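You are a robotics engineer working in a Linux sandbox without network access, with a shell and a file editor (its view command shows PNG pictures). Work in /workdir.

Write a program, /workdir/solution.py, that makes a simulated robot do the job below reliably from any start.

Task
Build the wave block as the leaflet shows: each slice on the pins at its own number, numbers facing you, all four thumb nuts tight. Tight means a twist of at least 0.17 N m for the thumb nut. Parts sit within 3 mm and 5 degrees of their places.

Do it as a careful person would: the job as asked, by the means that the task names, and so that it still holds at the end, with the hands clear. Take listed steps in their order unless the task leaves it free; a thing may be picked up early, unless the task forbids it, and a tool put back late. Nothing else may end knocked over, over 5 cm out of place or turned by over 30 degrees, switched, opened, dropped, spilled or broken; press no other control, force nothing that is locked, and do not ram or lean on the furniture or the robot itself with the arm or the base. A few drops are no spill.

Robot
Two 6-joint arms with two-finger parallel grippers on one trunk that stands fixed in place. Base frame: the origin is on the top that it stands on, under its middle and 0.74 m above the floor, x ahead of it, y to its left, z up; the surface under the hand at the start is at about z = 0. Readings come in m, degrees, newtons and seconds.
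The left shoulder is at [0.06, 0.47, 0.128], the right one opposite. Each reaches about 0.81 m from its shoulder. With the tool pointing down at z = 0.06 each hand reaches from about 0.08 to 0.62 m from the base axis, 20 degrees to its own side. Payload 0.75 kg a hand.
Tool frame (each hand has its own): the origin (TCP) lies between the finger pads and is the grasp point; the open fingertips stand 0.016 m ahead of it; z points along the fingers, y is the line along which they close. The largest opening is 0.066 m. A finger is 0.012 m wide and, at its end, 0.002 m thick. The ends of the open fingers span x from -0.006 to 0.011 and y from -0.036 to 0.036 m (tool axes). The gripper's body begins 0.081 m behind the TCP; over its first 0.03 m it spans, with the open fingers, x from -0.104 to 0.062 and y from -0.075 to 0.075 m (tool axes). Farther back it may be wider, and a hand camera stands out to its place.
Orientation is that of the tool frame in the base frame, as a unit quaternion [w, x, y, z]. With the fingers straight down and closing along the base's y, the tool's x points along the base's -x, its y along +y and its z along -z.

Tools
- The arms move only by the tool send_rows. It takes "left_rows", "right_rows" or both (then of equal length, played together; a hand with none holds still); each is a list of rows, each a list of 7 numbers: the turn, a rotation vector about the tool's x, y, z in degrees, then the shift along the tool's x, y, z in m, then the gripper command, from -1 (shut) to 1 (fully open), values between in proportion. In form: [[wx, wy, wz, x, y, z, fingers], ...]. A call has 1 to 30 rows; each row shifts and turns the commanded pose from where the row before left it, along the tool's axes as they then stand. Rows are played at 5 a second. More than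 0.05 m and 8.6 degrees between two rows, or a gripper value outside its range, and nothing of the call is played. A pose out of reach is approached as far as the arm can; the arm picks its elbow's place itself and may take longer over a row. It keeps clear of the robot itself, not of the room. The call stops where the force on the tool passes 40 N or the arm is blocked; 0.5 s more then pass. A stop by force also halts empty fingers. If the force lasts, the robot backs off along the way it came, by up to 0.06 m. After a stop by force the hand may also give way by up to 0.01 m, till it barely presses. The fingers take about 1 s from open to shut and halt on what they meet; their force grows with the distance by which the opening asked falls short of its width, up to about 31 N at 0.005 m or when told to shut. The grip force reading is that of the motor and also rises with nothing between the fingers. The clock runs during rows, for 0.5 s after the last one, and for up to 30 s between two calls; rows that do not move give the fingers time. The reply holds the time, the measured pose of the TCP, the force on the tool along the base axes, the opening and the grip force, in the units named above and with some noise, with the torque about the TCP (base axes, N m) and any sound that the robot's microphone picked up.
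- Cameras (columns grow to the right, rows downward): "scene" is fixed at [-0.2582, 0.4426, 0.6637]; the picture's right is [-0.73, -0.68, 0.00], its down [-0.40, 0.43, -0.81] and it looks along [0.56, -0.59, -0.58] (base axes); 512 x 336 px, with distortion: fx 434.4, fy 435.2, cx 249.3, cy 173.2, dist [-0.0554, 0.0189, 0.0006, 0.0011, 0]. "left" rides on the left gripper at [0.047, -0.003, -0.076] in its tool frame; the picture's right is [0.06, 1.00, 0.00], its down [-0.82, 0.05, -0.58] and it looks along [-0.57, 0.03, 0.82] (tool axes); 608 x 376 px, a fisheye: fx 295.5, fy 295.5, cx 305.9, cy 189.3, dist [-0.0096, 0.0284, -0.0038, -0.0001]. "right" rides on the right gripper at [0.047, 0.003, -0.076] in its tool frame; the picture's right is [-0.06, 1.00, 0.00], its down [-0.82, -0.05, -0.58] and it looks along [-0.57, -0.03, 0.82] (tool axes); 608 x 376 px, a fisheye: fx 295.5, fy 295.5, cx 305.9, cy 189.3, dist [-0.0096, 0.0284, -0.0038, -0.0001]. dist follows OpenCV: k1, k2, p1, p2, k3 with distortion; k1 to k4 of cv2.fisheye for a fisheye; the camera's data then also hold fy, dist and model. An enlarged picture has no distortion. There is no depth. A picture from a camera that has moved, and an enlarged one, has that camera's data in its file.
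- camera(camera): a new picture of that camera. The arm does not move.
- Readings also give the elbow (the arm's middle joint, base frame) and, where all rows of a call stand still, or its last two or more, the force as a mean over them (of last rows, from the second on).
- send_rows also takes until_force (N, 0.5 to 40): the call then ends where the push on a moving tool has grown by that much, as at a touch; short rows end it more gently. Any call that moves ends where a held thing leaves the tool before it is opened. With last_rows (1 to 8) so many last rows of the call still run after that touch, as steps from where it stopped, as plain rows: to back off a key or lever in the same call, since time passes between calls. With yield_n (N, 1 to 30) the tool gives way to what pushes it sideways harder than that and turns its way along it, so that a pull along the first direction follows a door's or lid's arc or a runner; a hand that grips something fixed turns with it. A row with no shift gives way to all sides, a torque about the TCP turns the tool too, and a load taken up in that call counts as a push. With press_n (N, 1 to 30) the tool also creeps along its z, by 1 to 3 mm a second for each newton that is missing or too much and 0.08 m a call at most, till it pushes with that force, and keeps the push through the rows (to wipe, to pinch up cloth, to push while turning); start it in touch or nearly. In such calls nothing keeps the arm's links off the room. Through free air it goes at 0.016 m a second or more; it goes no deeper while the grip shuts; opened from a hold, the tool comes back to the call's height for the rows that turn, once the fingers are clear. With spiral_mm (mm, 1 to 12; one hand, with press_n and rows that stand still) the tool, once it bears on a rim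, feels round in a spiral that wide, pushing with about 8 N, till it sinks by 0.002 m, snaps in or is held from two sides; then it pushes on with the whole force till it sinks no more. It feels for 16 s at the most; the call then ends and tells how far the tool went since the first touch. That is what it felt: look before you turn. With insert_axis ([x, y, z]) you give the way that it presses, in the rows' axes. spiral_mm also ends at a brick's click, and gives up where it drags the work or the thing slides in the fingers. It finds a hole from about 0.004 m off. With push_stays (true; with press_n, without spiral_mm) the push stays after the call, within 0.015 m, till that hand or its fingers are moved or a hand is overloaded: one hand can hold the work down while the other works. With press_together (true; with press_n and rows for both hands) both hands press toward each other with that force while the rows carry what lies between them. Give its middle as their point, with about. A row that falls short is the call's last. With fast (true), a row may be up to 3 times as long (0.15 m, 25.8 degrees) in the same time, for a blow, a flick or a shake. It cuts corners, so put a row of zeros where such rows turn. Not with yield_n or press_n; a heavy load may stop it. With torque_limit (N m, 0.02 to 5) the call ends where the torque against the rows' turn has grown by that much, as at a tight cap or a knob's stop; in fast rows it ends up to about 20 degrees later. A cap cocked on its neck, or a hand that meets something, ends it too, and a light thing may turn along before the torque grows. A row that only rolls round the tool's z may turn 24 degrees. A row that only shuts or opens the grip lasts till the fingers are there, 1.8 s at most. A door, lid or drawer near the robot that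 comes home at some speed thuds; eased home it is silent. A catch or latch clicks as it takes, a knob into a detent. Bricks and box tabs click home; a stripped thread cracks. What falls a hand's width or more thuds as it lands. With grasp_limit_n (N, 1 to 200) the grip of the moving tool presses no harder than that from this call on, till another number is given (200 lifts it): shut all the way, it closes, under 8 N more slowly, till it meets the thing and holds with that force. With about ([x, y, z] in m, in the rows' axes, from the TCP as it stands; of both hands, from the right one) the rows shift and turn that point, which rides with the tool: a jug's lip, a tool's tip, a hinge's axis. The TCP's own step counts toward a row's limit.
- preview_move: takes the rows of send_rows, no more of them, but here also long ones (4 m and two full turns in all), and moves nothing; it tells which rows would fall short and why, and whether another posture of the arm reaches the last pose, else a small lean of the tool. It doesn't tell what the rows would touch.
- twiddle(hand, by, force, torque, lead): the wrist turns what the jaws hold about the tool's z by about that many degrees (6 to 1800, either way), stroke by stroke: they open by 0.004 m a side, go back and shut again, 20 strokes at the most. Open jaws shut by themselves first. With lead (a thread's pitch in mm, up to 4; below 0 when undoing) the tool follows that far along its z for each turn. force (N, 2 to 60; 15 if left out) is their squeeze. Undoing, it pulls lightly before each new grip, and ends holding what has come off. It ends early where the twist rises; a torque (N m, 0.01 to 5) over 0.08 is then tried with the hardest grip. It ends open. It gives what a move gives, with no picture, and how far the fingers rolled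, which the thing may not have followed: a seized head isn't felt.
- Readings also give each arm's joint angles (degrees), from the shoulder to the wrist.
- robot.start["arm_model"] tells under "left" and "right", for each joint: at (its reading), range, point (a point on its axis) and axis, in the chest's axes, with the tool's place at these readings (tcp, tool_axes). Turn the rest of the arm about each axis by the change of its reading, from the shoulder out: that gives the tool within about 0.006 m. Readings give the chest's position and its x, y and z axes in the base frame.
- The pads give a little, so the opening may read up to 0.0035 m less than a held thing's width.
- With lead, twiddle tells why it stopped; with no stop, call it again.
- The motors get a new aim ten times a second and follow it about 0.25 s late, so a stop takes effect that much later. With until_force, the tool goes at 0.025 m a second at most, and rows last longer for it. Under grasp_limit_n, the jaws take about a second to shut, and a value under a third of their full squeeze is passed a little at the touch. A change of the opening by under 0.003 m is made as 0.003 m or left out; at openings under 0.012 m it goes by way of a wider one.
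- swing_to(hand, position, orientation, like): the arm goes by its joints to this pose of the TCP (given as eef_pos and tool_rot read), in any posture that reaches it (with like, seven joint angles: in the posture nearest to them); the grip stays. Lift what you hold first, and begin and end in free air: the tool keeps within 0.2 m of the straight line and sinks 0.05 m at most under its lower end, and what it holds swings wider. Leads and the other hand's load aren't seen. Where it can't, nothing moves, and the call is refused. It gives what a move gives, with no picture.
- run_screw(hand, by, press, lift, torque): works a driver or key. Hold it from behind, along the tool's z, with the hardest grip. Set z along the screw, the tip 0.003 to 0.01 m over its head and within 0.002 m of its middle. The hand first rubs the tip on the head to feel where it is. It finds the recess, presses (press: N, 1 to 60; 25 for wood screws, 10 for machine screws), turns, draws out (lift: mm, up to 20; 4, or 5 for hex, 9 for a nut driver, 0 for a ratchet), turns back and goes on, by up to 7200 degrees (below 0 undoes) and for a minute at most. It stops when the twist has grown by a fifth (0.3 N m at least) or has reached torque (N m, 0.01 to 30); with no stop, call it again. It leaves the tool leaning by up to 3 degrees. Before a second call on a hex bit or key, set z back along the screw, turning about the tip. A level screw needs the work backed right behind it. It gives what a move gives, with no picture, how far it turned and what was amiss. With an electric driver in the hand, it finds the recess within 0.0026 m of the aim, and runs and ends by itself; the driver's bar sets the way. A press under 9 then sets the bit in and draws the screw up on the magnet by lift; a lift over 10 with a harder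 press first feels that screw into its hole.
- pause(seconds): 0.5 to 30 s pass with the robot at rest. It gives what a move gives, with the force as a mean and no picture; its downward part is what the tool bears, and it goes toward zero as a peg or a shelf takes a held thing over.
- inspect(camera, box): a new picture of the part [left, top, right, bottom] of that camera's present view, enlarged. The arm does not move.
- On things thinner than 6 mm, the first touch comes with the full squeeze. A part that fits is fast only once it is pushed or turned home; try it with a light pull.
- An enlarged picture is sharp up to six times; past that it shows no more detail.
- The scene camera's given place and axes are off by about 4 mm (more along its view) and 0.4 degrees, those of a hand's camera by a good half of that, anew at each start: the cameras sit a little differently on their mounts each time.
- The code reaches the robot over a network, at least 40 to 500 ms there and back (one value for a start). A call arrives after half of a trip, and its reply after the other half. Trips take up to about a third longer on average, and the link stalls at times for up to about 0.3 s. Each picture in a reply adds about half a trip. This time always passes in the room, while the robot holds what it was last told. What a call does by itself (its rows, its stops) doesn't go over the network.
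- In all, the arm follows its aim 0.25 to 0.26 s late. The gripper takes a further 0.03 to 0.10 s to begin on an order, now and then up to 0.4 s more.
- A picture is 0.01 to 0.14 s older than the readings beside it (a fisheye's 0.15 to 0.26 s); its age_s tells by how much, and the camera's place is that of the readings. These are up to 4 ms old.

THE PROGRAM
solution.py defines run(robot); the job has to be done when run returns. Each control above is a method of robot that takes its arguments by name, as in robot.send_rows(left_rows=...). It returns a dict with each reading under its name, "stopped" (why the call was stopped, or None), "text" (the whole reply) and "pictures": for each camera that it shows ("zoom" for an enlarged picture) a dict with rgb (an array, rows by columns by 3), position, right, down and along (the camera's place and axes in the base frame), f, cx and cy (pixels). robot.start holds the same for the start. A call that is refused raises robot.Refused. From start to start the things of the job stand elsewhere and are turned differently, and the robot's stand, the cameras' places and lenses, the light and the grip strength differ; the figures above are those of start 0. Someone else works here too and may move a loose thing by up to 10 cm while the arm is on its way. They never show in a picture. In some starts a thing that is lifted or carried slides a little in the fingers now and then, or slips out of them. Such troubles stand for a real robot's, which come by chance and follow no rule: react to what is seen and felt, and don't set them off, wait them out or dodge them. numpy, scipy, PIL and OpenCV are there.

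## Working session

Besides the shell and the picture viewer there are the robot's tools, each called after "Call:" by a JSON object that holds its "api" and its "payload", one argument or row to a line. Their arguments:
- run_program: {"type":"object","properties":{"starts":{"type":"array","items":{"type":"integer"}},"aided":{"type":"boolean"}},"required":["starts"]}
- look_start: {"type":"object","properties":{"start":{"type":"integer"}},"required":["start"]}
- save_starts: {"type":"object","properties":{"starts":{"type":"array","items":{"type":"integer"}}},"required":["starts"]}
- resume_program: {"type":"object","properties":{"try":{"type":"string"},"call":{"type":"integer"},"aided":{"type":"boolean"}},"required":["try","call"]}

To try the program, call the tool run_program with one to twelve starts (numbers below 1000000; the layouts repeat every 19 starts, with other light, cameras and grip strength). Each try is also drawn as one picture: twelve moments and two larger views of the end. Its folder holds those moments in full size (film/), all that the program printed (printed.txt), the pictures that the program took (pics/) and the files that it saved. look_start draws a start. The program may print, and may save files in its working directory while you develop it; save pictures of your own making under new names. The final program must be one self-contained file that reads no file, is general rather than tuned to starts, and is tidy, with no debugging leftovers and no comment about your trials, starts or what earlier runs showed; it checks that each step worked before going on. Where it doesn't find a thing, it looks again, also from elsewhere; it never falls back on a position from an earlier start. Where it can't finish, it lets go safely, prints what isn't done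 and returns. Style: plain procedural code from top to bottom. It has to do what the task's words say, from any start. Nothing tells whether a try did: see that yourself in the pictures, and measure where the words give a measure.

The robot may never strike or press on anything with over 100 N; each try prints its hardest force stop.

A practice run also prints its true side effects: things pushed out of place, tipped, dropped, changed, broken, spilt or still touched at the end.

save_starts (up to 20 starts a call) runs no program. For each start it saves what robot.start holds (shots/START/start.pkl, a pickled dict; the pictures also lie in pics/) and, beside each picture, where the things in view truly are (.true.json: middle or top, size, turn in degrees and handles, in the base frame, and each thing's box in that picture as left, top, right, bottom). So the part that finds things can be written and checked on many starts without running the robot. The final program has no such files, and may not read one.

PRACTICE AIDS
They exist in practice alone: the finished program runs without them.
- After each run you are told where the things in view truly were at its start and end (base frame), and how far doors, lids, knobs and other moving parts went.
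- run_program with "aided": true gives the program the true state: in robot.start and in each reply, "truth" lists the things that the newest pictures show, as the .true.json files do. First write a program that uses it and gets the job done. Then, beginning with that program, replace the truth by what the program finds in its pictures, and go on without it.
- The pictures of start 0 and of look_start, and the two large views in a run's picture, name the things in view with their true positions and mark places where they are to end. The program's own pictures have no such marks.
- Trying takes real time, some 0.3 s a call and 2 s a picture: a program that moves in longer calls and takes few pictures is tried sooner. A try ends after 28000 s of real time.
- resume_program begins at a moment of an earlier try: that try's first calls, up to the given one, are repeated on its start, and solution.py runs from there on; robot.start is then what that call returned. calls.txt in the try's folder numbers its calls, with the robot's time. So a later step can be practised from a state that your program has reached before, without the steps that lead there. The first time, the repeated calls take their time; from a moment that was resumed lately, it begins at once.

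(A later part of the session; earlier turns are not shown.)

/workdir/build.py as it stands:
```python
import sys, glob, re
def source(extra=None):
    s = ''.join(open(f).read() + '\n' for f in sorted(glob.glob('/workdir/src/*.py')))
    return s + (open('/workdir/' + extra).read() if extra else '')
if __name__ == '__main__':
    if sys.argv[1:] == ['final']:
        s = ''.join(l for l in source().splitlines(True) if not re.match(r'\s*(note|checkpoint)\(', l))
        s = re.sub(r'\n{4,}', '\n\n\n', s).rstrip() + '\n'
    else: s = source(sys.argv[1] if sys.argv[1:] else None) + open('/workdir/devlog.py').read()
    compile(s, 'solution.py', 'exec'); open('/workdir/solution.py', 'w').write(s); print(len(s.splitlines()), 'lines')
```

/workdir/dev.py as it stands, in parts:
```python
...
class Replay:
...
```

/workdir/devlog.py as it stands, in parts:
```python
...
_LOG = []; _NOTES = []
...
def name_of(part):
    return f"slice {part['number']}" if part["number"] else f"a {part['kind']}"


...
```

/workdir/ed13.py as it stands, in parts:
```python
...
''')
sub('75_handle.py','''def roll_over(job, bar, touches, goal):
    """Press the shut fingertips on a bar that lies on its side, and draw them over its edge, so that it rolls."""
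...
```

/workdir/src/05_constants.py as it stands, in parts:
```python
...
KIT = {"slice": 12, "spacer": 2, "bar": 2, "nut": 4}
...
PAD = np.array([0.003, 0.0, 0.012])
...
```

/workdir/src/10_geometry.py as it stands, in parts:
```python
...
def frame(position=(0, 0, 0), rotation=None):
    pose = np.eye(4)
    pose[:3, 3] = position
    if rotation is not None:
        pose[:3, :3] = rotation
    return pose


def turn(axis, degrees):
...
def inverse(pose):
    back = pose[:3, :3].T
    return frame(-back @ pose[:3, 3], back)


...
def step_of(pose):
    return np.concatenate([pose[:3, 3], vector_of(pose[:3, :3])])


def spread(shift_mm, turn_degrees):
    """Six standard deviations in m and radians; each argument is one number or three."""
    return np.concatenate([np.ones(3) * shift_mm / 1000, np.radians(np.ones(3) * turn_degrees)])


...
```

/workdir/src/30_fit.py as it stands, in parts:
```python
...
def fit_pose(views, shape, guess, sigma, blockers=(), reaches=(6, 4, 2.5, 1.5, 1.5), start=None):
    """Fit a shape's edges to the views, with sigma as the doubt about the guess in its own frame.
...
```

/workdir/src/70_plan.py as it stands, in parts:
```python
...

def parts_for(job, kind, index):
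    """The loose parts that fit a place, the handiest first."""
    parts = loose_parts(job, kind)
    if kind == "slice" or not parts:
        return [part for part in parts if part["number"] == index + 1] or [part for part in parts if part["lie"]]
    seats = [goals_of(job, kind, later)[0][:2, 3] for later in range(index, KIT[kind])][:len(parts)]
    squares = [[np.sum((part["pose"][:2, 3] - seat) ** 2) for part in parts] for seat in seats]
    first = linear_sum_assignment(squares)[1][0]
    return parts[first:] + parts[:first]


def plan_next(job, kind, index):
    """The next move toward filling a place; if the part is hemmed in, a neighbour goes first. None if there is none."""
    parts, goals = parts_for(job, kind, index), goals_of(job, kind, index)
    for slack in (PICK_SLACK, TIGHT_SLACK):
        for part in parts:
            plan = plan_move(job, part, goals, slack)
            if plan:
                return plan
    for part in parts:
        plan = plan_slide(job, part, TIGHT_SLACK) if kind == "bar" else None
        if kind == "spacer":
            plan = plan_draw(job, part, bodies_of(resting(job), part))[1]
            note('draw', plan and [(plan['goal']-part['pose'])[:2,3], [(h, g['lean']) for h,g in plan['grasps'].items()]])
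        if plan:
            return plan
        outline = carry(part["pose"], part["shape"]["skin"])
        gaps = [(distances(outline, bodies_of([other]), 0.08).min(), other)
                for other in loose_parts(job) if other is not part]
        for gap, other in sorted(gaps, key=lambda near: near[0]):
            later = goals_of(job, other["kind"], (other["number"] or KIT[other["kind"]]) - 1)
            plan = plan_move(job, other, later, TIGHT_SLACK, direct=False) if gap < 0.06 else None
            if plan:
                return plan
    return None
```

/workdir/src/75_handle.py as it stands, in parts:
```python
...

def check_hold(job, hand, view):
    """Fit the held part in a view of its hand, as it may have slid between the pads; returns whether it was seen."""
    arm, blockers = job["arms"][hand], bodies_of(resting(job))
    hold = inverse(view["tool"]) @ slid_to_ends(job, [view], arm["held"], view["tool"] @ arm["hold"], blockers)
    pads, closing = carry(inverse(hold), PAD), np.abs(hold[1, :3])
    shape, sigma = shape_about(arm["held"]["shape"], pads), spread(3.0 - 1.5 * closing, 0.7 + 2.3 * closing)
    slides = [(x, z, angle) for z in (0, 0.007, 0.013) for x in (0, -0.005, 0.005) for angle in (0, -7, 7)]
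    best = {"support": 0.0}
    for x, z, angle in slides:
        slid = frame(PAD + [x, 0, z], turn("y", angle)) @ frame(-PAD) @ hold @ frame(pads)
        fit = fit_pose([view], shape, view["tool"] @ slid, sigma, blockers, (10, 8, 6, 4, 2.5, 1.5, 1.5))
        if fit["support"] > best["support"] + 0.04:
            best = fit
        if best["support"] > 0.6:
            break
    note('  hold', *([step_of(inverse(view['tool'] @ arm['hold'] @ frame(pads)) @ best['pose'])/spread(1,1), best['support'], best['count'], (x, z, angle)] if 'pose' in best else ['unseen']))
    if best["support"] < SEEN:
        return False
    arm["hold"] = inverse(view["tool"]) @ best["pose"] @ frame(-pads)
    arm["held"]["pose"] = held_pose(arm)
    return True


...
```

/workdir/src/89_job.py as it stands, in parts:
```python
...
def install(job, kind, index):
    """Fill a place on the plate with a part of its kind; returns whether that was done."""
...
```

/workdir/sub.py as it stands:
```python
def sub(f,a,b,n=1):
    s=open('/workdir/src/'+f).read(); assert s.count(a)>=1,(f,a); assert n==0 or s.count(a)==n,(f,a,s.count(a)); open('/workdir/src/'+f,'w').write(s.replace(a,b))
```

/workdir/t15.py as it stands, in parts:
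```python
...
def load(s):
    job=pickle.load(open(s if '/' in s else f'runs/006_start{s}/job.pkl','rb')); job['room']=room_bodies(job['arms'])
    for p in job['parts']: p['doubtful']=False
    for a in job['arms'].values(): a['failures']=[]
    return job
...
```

```bash
cd /workdir && cp -r src src_old12 && cat dev.py | head -60; cat x21.py; ls runs/056_start241/*.pkl; grep -n "SEEN\|GONE" src/05_constants.py; sed -n 1,124p src/05_constants.py
```

```text
# exec this: loads src + replay robot
import sys, glob, pickle, json, time, build
from mont import mont
for _f in sorted(glob.glob('/workdir/src/*.py')): exec(compile(open(_f).read(), _f, 'exec'))
if 'run' not in globals(): run = None
ECHO = True
exec(open('/workdir/devlog.py').read())
np.set_printoptions(precision=2, suppress=True, linewidth=200)
class End(BaseException): pass
class Replay:
    class Refused(Exception): pass
    def __init__(s, d, upto=None):
        L = pickle.load(open(d + '/log.pkl', 'rb')); s.log = L['log'][:upto]; s.start = L['start']; s.i = 0; s.d = d
        files = sorted(glob.glob(d + '/pics/*.png'), key=lambda f: int(f.split('/')[-1].split('_')[0]))
        for c, p in s.start['pictures'].items():
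            g = [f for f in files if f.endswith('_%s.png' % c)]
            if g: p['rgb'] = cv2.imread(g[0])[..., ::-1]
        files = [f for f in files if '/000_' not in f]; n = sum(len(e['reply']['pictures']) for e in L['log'] if 'reply' in e); files = files[len(files) - n:]; k = 0
        for e in L['log']:
            if 'reply' in e and e['reply']['pictures']: e['file'] = files[k]; k += 1
    def get(s, i):
        e = s.log[i]; r = dict(e['reply']); r['pictures'] = {c: dict(p, rgb=cv2.imread(e['file'])[..., ::-1]) for c, p in r['pictures'].items()}; return r
    def __getattr__(s, name):
        def f(**k):
            if s.i >= len(s.log): raise End('end of log')
            e = s.log[s.i]
            if e['call'] != name: raise End('diverged at %d: %s vs logged %s' % (s.i, name, e['call']))
            s.i += 1; _LOG.append(0)
            if 'refused' in e: raise s.Refused(e['refused'])
            return s.get(s.i - 1)
        return f
def bgr(v): return np.ascontiguousarray(v['image'].clip(0, 255).astype(np.uint8)[..., ::-1])
def draw(v, items, scale=1, blockers=(), mask=False):
    im = bgr(v)
    if mask: im[v['clear'] == 0, 2] = np.minimum(im[v['clear'] == 0, 2].astype(int) + 50, 255)
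    im = cv2.resize(im, None, fx=scale, fy=scale, interpolation=cv2.INTER_CUBIC)
    for shape, pose in items:
        for u in visible_edges(v, shape, pose, blockers)[1]: cv2.circle(im, tuple(int(round(a * 16)) for a in (u + 0.5) * scale - 0.5), 12, (0, 255, 0), -1, cv2.LINE_AA, 4)
    return im
def truth_of(s):
    """true slice poses by number, spacers, bars for layout s"""
    out={}
    for f in glob.glob(f'/workdir/shots/{s%19}/pics/*.true.json'):
        for t in json.load(open(f))['things']: out[(t['name'],*t['centre'])]=t
    return list(out.values())
def true_slices(s):
    T=[t for t in json.load(open(glob.glob(f'/workdir/shots/{s%19}/pics/*scene*.true.json')[0]))['things'] if t['name']=='contour slice']
    return {i+1:upright(*t['centre'][:2],0,t['yaw']) for i,t in enumerate(T)} if len(T)==12 else None

def state_at(d, pkl, upto):
    """job from a checkpoint with the readings of call `upto` (1-based) and that call's view"""
    R=Replay(d); job=pickle.load(open(pkl,'rb')); job['robot']=R; job['views']=[]
    for i in range(upto-1,-1,-1):
        if 't' in R.log[i].get('reply',{}) and 'left_eef_pos' in R.log[i]['reply']: take_readings(job,R.log[i]['reply']); break
    e=R.log[upto-1]; h=e['args'].get('camera')
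    return job,(mask_fingers(hand_view(job['arms'][h],list(R.get(upto-1)['pictures'].values())[0])) if h else None)
_carry_to=carry_to; _INJ=set(); INJECT_KINDS=('spacer','nut')
def wanted(job, part):
    return (part['kind'], len(placed_parts(job, part['kind']))) if part['kind'] in INJECT_KINDS else None
def carry_to(job, hands, goal, careful):
    """practice only: the hand opens somewhere on its way"""
    arm=job['arms'][hands[0]]; part=arm['held']; key=wanted(job, part)
    if len(hands)==1 and key and key not in _INJ:
        route=find_route(job, arm, goal@inverse(arm['hold']))
        if route:
            _INJ.add(key)
            rng=np.random.default_rng(int(abs(job['plate'][0,3]*1e7))+len(_INJ))
            path=route[0]+route[1]+route[2]; k=int(rng.integers(1,len(path)+1))
            stop=play(job,{hands[0]:path[:k]},still=1)
            if stop: return stop
            note('INJECT slip',key,hands[0],k,len(path),held_pose(arm)[:3,3]*1000,carry(inverse(job['plate']),held_pose(arm)[:3,3])*1000)
            set_gap(job,hands,min(arm['grasp']['width']+0.008,FULL_GAP)); set_gap(job,hands,0.0)
            return 'slipped'
    return _carry_to(job,hands,goal,careful)
def go_over(job, nut): pass
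runs/056_start241/job_again_1146.pkl
runs/056_start241/job_again_1251.pkl
runs/056_start241/job_again_377.pkl
runs/056_start241/job_again_398.pkl
runs/056_start241/job_again_510.pkl
runs/056_start241/job_again_805.pkl
runs/056_start241/job_again_973.pkl
runs/056_start241/job_again_981.pkl
runs/056_start241/job_bar0_445.pkl
runs/056_start241/job_bar1_486.pkl
runs/056_start241/job_failed_1134.pkl
runs/056_start241/job_failed_1238.pkl
runs/056_start241/job_failed_365.pkl
runs/056_start241/job_failed_387.pkl
runs/056_start241/job_failed_497.pkl
runs/056_start241/job_failed_552.pkl
runs/056_start241/job_failed_607.pkl
runs/056_start241/job_failed_666.pkl
runs/056_start241/job_failed_718.pkl
runs/056_start241/job_failed_778.pkl
runs/056_start241/job_failed_794.pkl
runs/056_start241/job_failed_855.pkl
runs/056_start241/job_failed_962.pkl
runs/056_start241/job_nut0_951.pkl
runs/056_start241/job_nut1_1124.pkl
runs/056_start241/job_nut2_1222.pkl
runs/056_start241/job_nut3_1395.pkl
runs/056_start241/job_slice0_77.pkl
runs/056_start241/job_slice10_333.pkl
runs/056_start241/job_slice11_354.pkl
runs/056_start241/job_slice1_114.pkl
runs/056_start241/job_slice2_131.pkl
runs/056_start241/job_slice3_166.pkl
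runs/056_start241/job_slice4_185.pkl
runs/056_start241/job_slice5_203.pkl
runs/056_start241/job_slice6_238.pkl
runs/056_start241/job_slice7_260.pkl
runs/056_start241/job_slice8_294.pkl
runs/056_start241/job_slice9_314.pkl
runs/056_start241/job_spacer0_377.pkl
runs/056_start241/job_spacer1_416.pkl
runs/056_start241/job_survey_56.pkl
runs/056_start241/job_threaded_1011.pkl
runs/056_start241/job_threaded_1167.pkl
runs/056_start241/job_threaded_1282.pkl
runs/056_start241/job_threaded_898.pkl
runs/056_start241/job_tightened_1124.pkl
runs/056_start241/job_tightened_1222.pkl
runs/056_start241/job_tightened_1395.pkl
runs/056_start241/job_tightened_951.pkl
runs/056_start241/log.pkl
112:SEEN, GONE = 0.42, 0.25
# The kit (m).
WAVE = np.array([64.3, 72.8, 77.0, 75.8, 70.5, 63.2, 56.9, 54.8, 58.1, 66.0, 76.1, 85.3, 90.6]) / 1000
SLICE_HALF_THICKNESS, SLICE_HALF_FOOT, SLICE_HALF_BODY = 0.009, 0.039, 0.022
FOOT_HEIGHT = 0.0147
SLICE_HOLE_RADIUS, STUD_HOLE_RADIUS = 0.0034, 0.0036
SPACER_HALF_WIDTH, SPACER_HALF_LENGTH = 0.0109, 0.0409
BAR_HALF_WIDTH, BAR_HALF_LENGTH = 0.007, 0.163
NUT_HEIGHT, NUT_RADIUS, NUT_FACE_RADIUS, NUT_HOLE_RADIUS = 0.016, 0.012, 0.011, 0.0033
NUT_COLLAR, NUT_COLLAR_RADIUS = 0.006, 0.0075
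PLATE_HEIGHT, PLATE_HALF_LENGTH, PLATE_FRONT, PLATE_BACK = 0.0138, 0.1836, -0.0619, 0.0487
STRIP_HALF_LENGTH, STRIP_FRONT, STRIP_BACK = 0.120, -0.059, -0.043
PIN_PITCH, ROW_HALF_SPACING, STUD_X = 0.019, 0.0305, 0.150
PIN_HEIGHT, STUD_HEIGHT = 0.0119, 0.038
PIN_PROFILE = [(0.00295, 0.0), (0.00295, 0.0102), (0.00175, PIN_HEIGHT)]
STUD_PROFILE = [(0.003, 0.0), (0.003, 0.037), (0.002, STUD_HEIGHT)]
LEAFLET_HALF_WIDTH, LEAFLET_TOP, LEAFLET_DEPTH = 0.211, (0.125, 0.272), 0.16
KIT = {"slice": 12, "spacer": 2, "bar": 2, "nut": 4}

# How high over its seat each kind of part meets its pins or studs (m).
ENTRY = {"slice": PIN_HEIGHT, "spacer": STUD_HEIGHT, "bar": STUD_HEIGHT - FOOT_HEIGHT,
         "nut": STUD_HEIGHT - 2 * FOOT_HEIGHT}

# The ways in which a part may lie: the direction of its own that points up, the way that it is tipped into from there,
# and the point at which the pads take it for that, with its width there (m).
UPRIGHT = ((0, 0, 1), 0, None, None)
LIES = {"slice": [UPRIGHT, ((1, 0, 0), 0, (0.002, 0, 0.036), 2 * SLICE_HALF_BODY)],
        "spacer": [UPRIGHT, ((0, 1, 0), 0, (0, 0.022, 0.0105), 2 * SPACER_HALF_WIDTH),
                   ((1, 0, 0), 1, (0.001, 0.022, FOOT_HEIGHT / 2), FOOT_HEIGHT)],
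        "bar": [UPRIGHT],
        "nut": [UPRIGHT, ((1, 0, 0), 0, (0, 0, 0.0105), 2 * NUT_RADIUS),
                ((0, 0, -1), 1, (0, 0, 0.0055), 2 * NUT_RADIUS), ((0.8, 0, 0.6), 0, (0, 0, 0.0105), 2 * NUT_RADIUS)]}

# The printed figures as strokes (mm), and how warm the white, grey and blue slices look beside the table.
FIGURES = {
    "0": [[(0, 5.5), (2.3, 4), (3.1, 0), (2.3, -4), (0, -5.5), (-2.3, -4), (-3.1, 0), (-2.3, 4), (0, 5.5)]],
    "1": [[(-3, 3.3), (0.3, 5.4), (0.3, -5.4)], [(-3.1, -5.4), (3.4, -5.4)]],
    "2": [[(-3, 3), (-2, 5), (0, 5.5), (2.2, 4.8), (3, 3), (2, 0.6), (-1.5, -2.4), (-3.2, -5.4), (3.5, -5.4)]],
    "3": [[(-3, 3.4), (-1.8, 5.1), (0, 5.5), (2.3, 4.7), (2.8, 2.8), (1.6, 0.7), (-0.7, 0.1), (1.6, -0.3),
           (3.2, -2.6), (2.3, -4.8), (0, -5.5), (-2.2, -4.8), (-3.3, -3)]],
    "4": [[(2, -5.6), (2, 5.4), (1, 5.4), (-3.8, -2.6), (4, -2.6)]],
    "5": [[(3, 5.4), (-2.5, 5.4), (-2.9, 0), (0, 1.2), (2.4, 0.3), (3.3, -2), (2.3, -4.7), (0, -5.5),
           (-2.2, -4.8), (-3.2, -3.2)]],
    "6": [[(2.8, 4), (1.5, 5.3), (0, 5.5), (-2.2, 4), (-3.1, 0), (-2.3, -4.2), (0, -5.5), (2.3, -4.6), (3.2, -2),
           (2.3, 0.4), (0.2, 1.2), (-2.8, -0.5)]],
    "7": [[(-3.4, 5.4), (3.2, 5.4), (0.2, 0), (-1, -5.6)]],
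    "8": [[(0, 0.3), (-2.3, 1.3), (-2.8, 3.2), (-1.8, 5.1), (1.8, 5.1), (2.8, 3.2), (2.3, 1.3), (0, 0.3), (-2.6, -0.8),
           (-3.2, -2.8), (-2, -5.1), (2, -5.1), (3.2, -2.8), (2.6, -0.8), (0, 0.3)]],
    "9": [[(-2.8, -4), (-1.5, -5.3), (0, -5.5), (2.2, -4), (3.1, 0), (2.3, 4.2), (0, 5.5), (-2.3, 4.6), (-3.2, 2),
           (-2.3, -0.4), (-0.2, -1.2), (2.8, 0.5)]],
}
SLICE_WARMTH = {1: 0.33, 2: 0.09, 0: -0.28}

# The least and the most warmth, greenness and brightness that black spacers and brass nuts have beside the table.
TONES = {"spacer": ((0.12, -0.15, -3.0), (0.33, 0.15, -0.35)), "nut": ((0.7, 0.18, -2.0), (2.5, 0.6, 2.0))}

# The hand (m, tool frame; a finger's y counts outward from its pad).
HANDS = ("left", "right")
FULL_GAP = 0.066
FINGER_EDGES = np.array([[8.35, 0.47, 18.46], [-1.6, 0.09, 17.5], [16.2, 18.0, -21.2], [-20.5, 5.3, -34.2]]) / 1000
FINGER_SECTIONS = np.array([[-2.5, 9, 0, 2.5, 18], [-10, 13, 1.8, 11, -2], [-17, 18, 3.7, 18.5, -21],
                            [-27, 31, 6.5, 26, -46], [-27, 31, 7.5, 26, -56], [-22, 24, 8, 26, -68]]) / 1000
HAND_BOXES = np.array([[-22, 24, -75, 75, -94, -68], [20, 62, -16, 16, -98, -72],
                       [-104, -25, -26, 26, -138, -90], [-32, 32, -32, 32, -230, -90]]) / 1000
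PAD = np.array([0.003, 0.0, 0.012])
CAMERA_PLACE = np.array([0.047, 0.0, -0.076])

# The arm (m and degrees), with the joints of both arms counted the same way round.
UPPER_ARM, FOREARM, WRIST_TO_TCP, STRAIGHT_ELBOW = np.array([0.05955, 0.0, 0.3]), 0.3, 0.2, 12.0
JOINT_LOW = np.array([-120.0, -95.0, 16.0, -95.0, 14.0, -170.0])
JOINT_HIGH = np.array([120.0, 66.0, 166.0, 95.0, 122.0, 170.0])
JOINT_FRICTION = np.array([0.16, 0.4, 0.4, 0.16, 0.17, 0.16])
FRICTION_PER_LEVER, SAG_PER_LEVER = np.array([0, 1.9, 0, 0, 0, 0]), np.array([0, 3.9, 1.0, 0, 0, 0])
TRUNK_PROFILE = [(0.062, 0.0), (0.062, 0.8)]
BASE_PROFILES = [(0.095, 0.0), (0.117, 0.045), (0.117, 0.092)], [(0.074, 0.0), (0.074, 0.18)]
ROW_SHIFT, ROW_TURN, ROWS_PER_CALL = 0.048, 8.4, 30
DOWN = np.diag([-1.0, 1.0, -1.0])

# Still rows before a picture: it is older than its readings, and a stretched arm takes a while to come to rest.
CALM_ROWS = 3

# Beyond this distance from its shoulder (m) an arm is rather unsteady for putting a part onto pins.
STEADY_REACH = 0.53

# An upward or downward force reading of this size (N) is more than the joints' friction.
BEYOND_FRICTION = 10.5

# The top on which the work lies (m).
WORK_AREA, MAP_CELL, CLUTTER_CELL = (0.02, 0.74, -0.62, 0.46), 0.002, 0.004
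HOME, TRAVEL_ROOM, TRAVEL_HEIGHT = np.array([0.26, 0.0, 0.27]), 0.016, 0.105

# How far a hand may draw back along its fingers before it rises (m).
BACKS = (0.0, 0.03, 0.06)

# Points of the table that each hand looks at first (m), with the camera's yaw and lean (degrees).
SURVEY = {
    "right": [(0.27, -0.17, 0, 10), (0.23, -0.1, 20, 0), (0.3, -0.04, 90, 0), (0.28, -0.16, 90, 15),
              (0.3, -0.28, 100, 10), (0.17, -0.25, 75, 10), (0.4, -0.15, 0, 5), (0.52, -0.13, 10, -20),
              (0.55, -0.42, 0, -15), (0.44, -0.45, 0, 5), (0.33, -0.44, 0, 10), (0.25, -0.47, 0, 22),
              (0.35, -0.53, -90, 5), (0.35, -0.41, -90, 10), (0.33, -0.27, -80, 25)],
    "left": [(0.28, -0.09, -35, -12), (0.22, 0.02, -5, 5), (0.28, -0.13, -90, -20), (0.29, 0.0, -90, 0),
             (0.15, 0.08, -60, 10), (0.33, 0.1, -100, 10), (0.38, 0.22, -90, 10), (0.3, 0.16, 0, 12),
             (0.42, 0.12, 0, 5), (0.54, 0.15, 0, -18), (0.38, 0.34, -20, 10), (0.36, 0.1, 60, 25)],
}

# How far each finger stands off a part before it is taken and after it is seated (m), and what a regrasp costs.
PICK_SLACK, TIGHT_SLACK, SEAT_SLACK, REGRASP_COST = 0.007, 0.004, 0.003, 3.0

# To roll a bar over, the fingertips press this hard (N), this far past its middle, and are drawn on this far (m).
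ROLL_FORCE, ROLL_START, ROLL_STROKE = 12, 0.0045, 0.022

# The share of a thing's edges that a picture has to show for it to count as seen, and under which it is gone.
SEEN, GONE = 0.42, 0.25

# Turning a nut: the TCP's height over the bar and the fingers' opening (m), and the strokes to choose from (degrees).
NUT_TOOL_HEIGHT, NUT_GAP, STROKES = 0.023, 0.031, (135, 90, 45)

# For the last, hard twist the nut's axis lies this far along the tool's x, in the middle of the pads (m).
NUT_ON_PADS = 0.0025

# A nut that comes to a stop before it has been turned this far (degrees) hasn't run down its thread.
LEAST_TURN = 1080

# Twists as they are read, with the wrist's friction (N m): a nut that has come down, is tight, and needs no more.
SNUG, TIGHT, FIRM = 0.14, 0.21, 0.30
```

```bash
cd /workdir && python3 - <<'E'
from sub import sub
sub('75_handle.py','''    slides = [(x, z, angle) for z in (0, 0.007, 0.013) for x in (0, -0.005, 0.005) for angle in (0, -7, 7)]
    best = {"support": 0.0}
    for x, z, angle in slides:
        slid = frame(PAD + [x, 0, z], turn("y", angle)) @ frame(-PAD) @ hold @ frame(pads)
        fit = fit_pose([view], shape, view["tool"] @ slid, sigma, blockers, (10, 8, 6, 4, 2.5, 1.5, 1.5))
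        if fit["support"] > best["support"] + 0.04:
            best = fit
        if best["support"] > 0.6:
            break
''','''    slides = [(x, z, angle) for z in (0, 0.007, 0.013, -0.007) for x in (0, -0.005, 0.005) for angle in (0, -7, 7)]
    between, held = view["tool"] @ frame(PAD), frame(-PAD) @ hold @ frame(pads)
    best = {"support": 0.0, "merit": 0.0}
    for x, z, angle in slides:
        fit = fit_pose([view], shape, between @ frame((x, 0, z), turn("y", angle)) @ held, sigma, blockers,
                       (10, 8, 6, 4, 2.5, 1.5, 1.5))
        slip = step_of(inverse(between) @ fit["pose"] @ inverse(held))
        fit["merit"] = fit["support"] - 0.05 * np.linalg.norm(slip / spread(*LIKELY_SLIP))
        if fit["merit"] > best["merit"] + 0.03:
            best = fit
        if best["merit"] > 0.57:
            break
''')
sub('05_constants.py','''# To roll a bar over,''','''# How far a held part is likely to have slid along the tool's axes (mm) and turned about them (degrees).
LIKELY_SLIP = (6.0, 1.0, 20.0), (2.0, 6.0, 2.0)

# To roll a bar over,''')
E
grep -n -A6 "^def spread" src/*.py; grep -n -A8 "^def step_of" src/*.py
cat > t87.py <<'E'
import sys
exec(open('dev.py').read())
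ECHO=False
new_check=check_hold
_src=open('src_old12/75_handle.py').read()
exec(_src[_src.index('def check_hold'):_src.index('def carry_to')].replace('def check_hold','def old_check'))
_s=open('src_old12/70_plan.py').read()
exec(_s[_s.index('def parts_for'):_s.index('def plan_next')])
exec(open('x21.py').read())
N=[0,0]
def check_hold(job,hand,view):
    arm=job['arms'][hand]; h0=arm['hold'].copy(); p0=arm['held']['pose'].copy()
    a=new_check(job,hand,view); h1=arm['hold'].copy(); arm['hold']=h0.copy(); arm['held']['pose']=p0
    b=old_check(job,hand,view); h2=arm['hold']
    f=lambda h: step_of(frame(-PAD)@h@inverse(h0)@frame(PAD))/spread(1,1)
    N[0]+=1
    if a!=b or np.abs(f(h1)-f(h2)).max()>0.7: print(d,R.i,name_of(arm['held']),'new',a,f(h1),'old',b,f(h2),flush=True)
    return b
for d in sys.argv[1:]:
    R=Replay(d); pk=glob.glob(d+'/job_slice0_*.pkl')[0]; job=pickle.load(open(pk,'rb')); job['robot']=R; job['views']=[]; R.i=int(pk.split('_')[-1][:-4]); _LOG[:]=[0]*R.i; _INJ.clear()
    t=time.time()
    try:
        for kind,index in [(k,i) for k,c in KIT.items() for i in range(c)][1:]:
            if not install(job,kind,index): break
    except End as e: print(d,e)
    print(d,'done at',R.i,'holds',N[0],round(time.time()-t),flush=True)
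E
cat devlog.py | head -60
```

```text
src/10_geometry.py:54:def spread(shift_mm, turn_degrees):
src/10_geometry.py-55-    """Six standard deviations in m and radians; each argument is one number or three."""
src/10_geometry.py-56-    return np.concatenate([np.ones(3) * shift_mm / 1000, np.radians(np.ones(3) * turn_degrees)])
src/10_geometry.py-57-
src/10_geometry.py-58-
src/10_geometry.py-59-def yaw_of(pose):
src/10_geometry.py-60-    return math.degrees(math.atan2(pose[1, 0], pose[0, 0]))
src/10_geometry.py:50:def step_of(pose):
src/10_geometry.py-51-    return np.concatenate([pose[:3, 3], vector_of(pose[:3, :3])])
src/10_geometry.py-52-
src/10_geometry.py-53-
src/10_geometry.py-54-def spread(shift_mm, turn_degrees):
src/10_geometry.py-55-    """Six standard deviations in m and radians; each argument is one number or three."""
src/10_geometry.py-56-    return np.concatenate([np.ones(3) * shift_mm / 1000, np.radians(np.ones(3) * turn_degrees)])
src/10_geometry.py-57-
src/10_geometry.py-58-

# ======== development wrapper (not part of the final program)
import pickle as _pickle, time as _time, traceback as _tb
_LOG = []; _NOTES = []
def lens_rays(lens, pixels):
    a = (pixels[..., 0] - lens["cx"]) / lens["f"]
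    b = (pixels[..., 1] - lens["cy"]) / lens.get("fy", lens["f"])
    if lens.get("model") != "fisheye":
        return unit(np.stack([a, b, np.ones_like(a)], -1))
    bent = np.hypot(a, b) + 1e-12
    angle, k = bent, lens["dist"]
    for _ in range(6):
        square = angle * angle
        angle = bent / (1 + square * (k[0] + square * (k[1] + square * (k[2] + square * k[3]))))
    return np.stack([a * np.sin(angle) / bent, b * np.sin(angle) / bent, np.cos(angle)], -1)


def ground_points(view, pixels, height):
    """Where the rays through these pixels meet a level plane."""
    rays = lens_rays(view["lens"], np.asarray(pixels, float)) @ view["pose"][:3, :3].T
    eye = view["pose"][:3, 3]
    return eye + rays * ((height - eye[2]) / np.minimum(rays[..., 2], -1e-3))[..., None]


def name_of(part):
    return f"slice {part['number']}" if part["number"] else f"a {part['kind']}"


def note(*a):
    s = ' '.join(np.array2string(np.asarray(x), precision=2, suppress_small=True, max_line_width=200) if isinstance(x, (np.ndarray, tuple)) else ('%.2f' % x if isinstance(x, float) else str(x)) for x in a)
    _NOTES.append('[%d] %s' % (len(_LOG), s))
    if globals().get('ECHO'): print(_NOTES[-1])
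    else: open('notes.txt', 'a').write(_NOTES[-1] + '\n')
def _strip(r):
    e = dict(r); e['pictures'] = {c: {a: b for a, b in p.items() if a != 'rgb'} for c, p in r['pictures'].items()}; e['text'] = r.get('text', '')[-600:]
    return e
class _Spy:
    def __init__(s, robot): s._r = robot; s.start = robot.start; s.Refused = robot.Refused
    def __getattr__(s, name):
        def f(**k):
            try: r = getattr(s._r, name)(**k)
            except s.Refused as e:
                _LOG.append({'call': name, 'args': k, 'refused': str(e)}); note('REFUSED', name, str(e)[:200]); raise
            _LOG.append({'call': name, 'args': k, 'reply': _strip(r), 'real': _time.time(), 'cpu': _time.process_time()})
            if r.get('stopped'): note('stopped:', str(r['stopped'])[:150])
            return r
        return f
def checkpoint(job, name):
    note('checkpoint', name)
    if not globals().get('ECHO'): _pickle.dump({k: v for k, v in job.items() if k not in ('robot', 'views')}, open('job_%s_%d.pkl' % (name, len(_LOG)), 'wb'))
_run = run
def run(robot):
    t0 = _time.time()
    try: _run(_Spy(robot))
    except Exception: print(_tb.format_exc()[-900:]); note(_tb.format_exc())
    finally:
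        _pickle.dump({'log': _LOG, 'start': _strip(robot.start)}, open('log.pkl', 'wb'))
        print('calls', len(_LOG), 'real', int(_time.time() - t0), 'cpu', int(_time.process_time()))
def load_job(robot, path):
    job = _pickle.load(open(path, 'rb')); job['robot'] = robot; job['views'] = []; take_readings(job, robot.start); return job
```

```bash
cd /workdir && python3 - <<'E'
from sub import sub
sub('70_plan.py','''    """The loose parts that fit a place, the handiest first."""''','''    """The loose parts that fit a place, the handiest first; one that has fallen onto the place is the only choice."""''')
sub('70_plan.py','''    squares = [[np.sum((part["pose"][:2, 3] - seat) ** 2) for part in parts] for seat in seats]
    first = linear_sum_assignment(squares)[1][0]
    return parts[first:] + parts[:first]
''','''    squares = np.array([[np.sum((part["pose"][:2, 3] - seat) ** 2) for part in parts] for seat in seats])
    on_place = squares < 0.015 ** 2
    first = linear_sum_assignment(squares - on_place)[1][0]
    return [parts[first]] if on_place[0, first] else parts[first:] + parts[:first]
''')
E
export OMP_NUM_THREADS=1 OPENBLAS_NUM_THREADS=1
(timeout 500 python3 t87.py runs/056_start250 runs/056_start228 runs/056_start230 runs/056_start243 runs/056_start242 > v/a.txt 2>&1 &) ; timeout 500 python3 t87.py runs/056_start229 runs/056_start231 runs/056_start240 runs/056_start241 > v/b.txt 2>&1; sleep 5; cat v/a.txt v/b.txt
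```

```text
runs/056_start250 351 slice 11 new True [-0.4  -0.26 -0.3  -0.23 -0.16  0.15] old True [-6.62  1.98  6.8  -0.09  8.65  0.48]
runs/056_start250 356 slice 11 new True [ 3.34 -0.88 -3.73  0.07 -0.75  0.3 ] old True [-7.42  0.21  8.82 -0.38  1.69  0.04]
runs/056_start229 376 slice 12 new True [-0.19  0.14  0.04  0.04  0.14 -0.17] old True [-1.5  -0.08 -0.56 -0.02  3.4   0.11]
runs/056_start229 747 a nut new True [ 0.03  0.39 -4.77  2.25 -0.24  0.17] old True [-1.6   0.29 -2.96  1.33 -1.32  0.15]
runs/056_start229 done at 1251 holds 57 77
```

```bash
cd /workdir && ps aux --sort=-%cpu | head -5; free -m; for d in 250 231 229; do python3 - <<E
import pickle
L=pickle.load(open('runs/056_start$d/log.pkl','rb'))['log']
c=[e['cpu'] for e in L if 'cpu' in e]
print($d,len(L),c[55],c[340],c[-1])
E
done
```

```text
USER       PID %CPU %MEM    VSZ   RSS TTY      STAT START   TIME COMMAND
root         1  0.7  0.3  69116 15768 ?        S<Ll Dec25   9:47 /process_api --firecracker-init --addr 0.0.0.0:2024 --max-ws-buffer-size 32768 --block-local-connections --log-vsock-port 5002 --control-vsock-port 5001 --listen-vsock-port 2024 --tcp-readiness-only --auth-required
root      1082  0.7  0.0      0     0 ?        I    Dec25   8:50 [kdamond.0]
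root        15  0.0  0.0      0     0 ?        I    Dec25   0:22 [rcu_preempt]
               total        used        free      shared  buff/cache   available
Mem:            3984         405        3166          13         708        3579
Swap:              0           0           0
250 605 9.80576812 42.000783036 923.409702538
231 1298 10.647081129 42.291031007 1108.489524852
229 1253 8.957188588 36.706069832 108.653001573
```

```bash
cd /workdir && sed -i 's/R=Replay(d); pk=/R=Replay(d, 357 if d.endswith("056_start250") else None); pk=/; s/for i in range(c)\]\[1:\]/for i in range(c)][1:12]/' t87.py && export OMP_NUM_THREADS=1 OPENBLAS_NUM_THREADS=1; L=($(ls -d runs/056_*)); (timeout 280 python3 t87.py ${L[@]:0:6} > v/a.txt 2>&1 &) ; timeout 280 python3 t87.py ${L[@]:6:6} > v/b.txt 2>&1; sleep 15; cat v/a.txt v/b.txt
```

```text
runs/056_start228 done at 397 holds 27 15
runs/056_start229 376 slice 12 new True [-0.19  0.14  0.04  0.04  0.14 -0.17] old True [-1.5  -0.08 -0.56 -0.02  3.4   0.11]
runs/056_start229 done at 380 holds 54 17
runs/056_start230 done at 384 holds 81 13
runs/056_start231 done at 364 holds 108 18
runs/056_start233 done at 354 holds 135 13
runs/056_start240 done at 340 holds 161 15
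runs/056_start241 done at 354 holds 26 13
runs/056_start242 355 slice 12 new True [ 0.51  0.13  5.19 -0.   -1.04  0.17] old True [-0.68  0.06  4.98 -0.12  3.9   0.06]
runs/056_start242 done at 363 holds 52 16
runs/056_start243 done at 370 holds 78 11
runs/056_start247 done at 417 holds 107 15
runs/056_start249 done at 357 holds 134 11
runs/056_start250 351 slice 11 new True [-0.4  -0.26 -0.3  -0.23 -0.16  0.15] old True [-6.62  1.98  6.8  -0.09  8.65  0.48]
runs/056_start250 356 slice 11 new True [ 3.34 -0.88 -3.73  0.07 -0.75  0.3 ] old True [-7.42  0.21  8.82 -0.38  1.69  0.04]
runs/056_start250 end of log
runs/056_start250 done at 357 holds 158 13
```

```bash
cd /workdir && python3 build.py final && python3 unused.py && cp solution.py final_057.py && wc -l solution.py && grep -n "note(\|checkpoint\|open(\|pickle\|truth" solution.py; python3 -c "import ast;ast.parse(open('solution.py').read())"
```

```text
2684 lines
unused fn run
lines 2684 >120: 0 max 120
once:  hand out of reach; once:  if undone else ; once: _eef_pos; once: _finger_gap; once: _tool_rot; once: _torque; once: _wrist_force; once: a nut not tight; once: a nut perhaps not all the way down; once: along; once: arm_model; once: chest axes; once: chest position; once: down; once: ij; once: point; once: rgb; once: stable; once: table; once: text; once: xy; 2684 solution.py
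```

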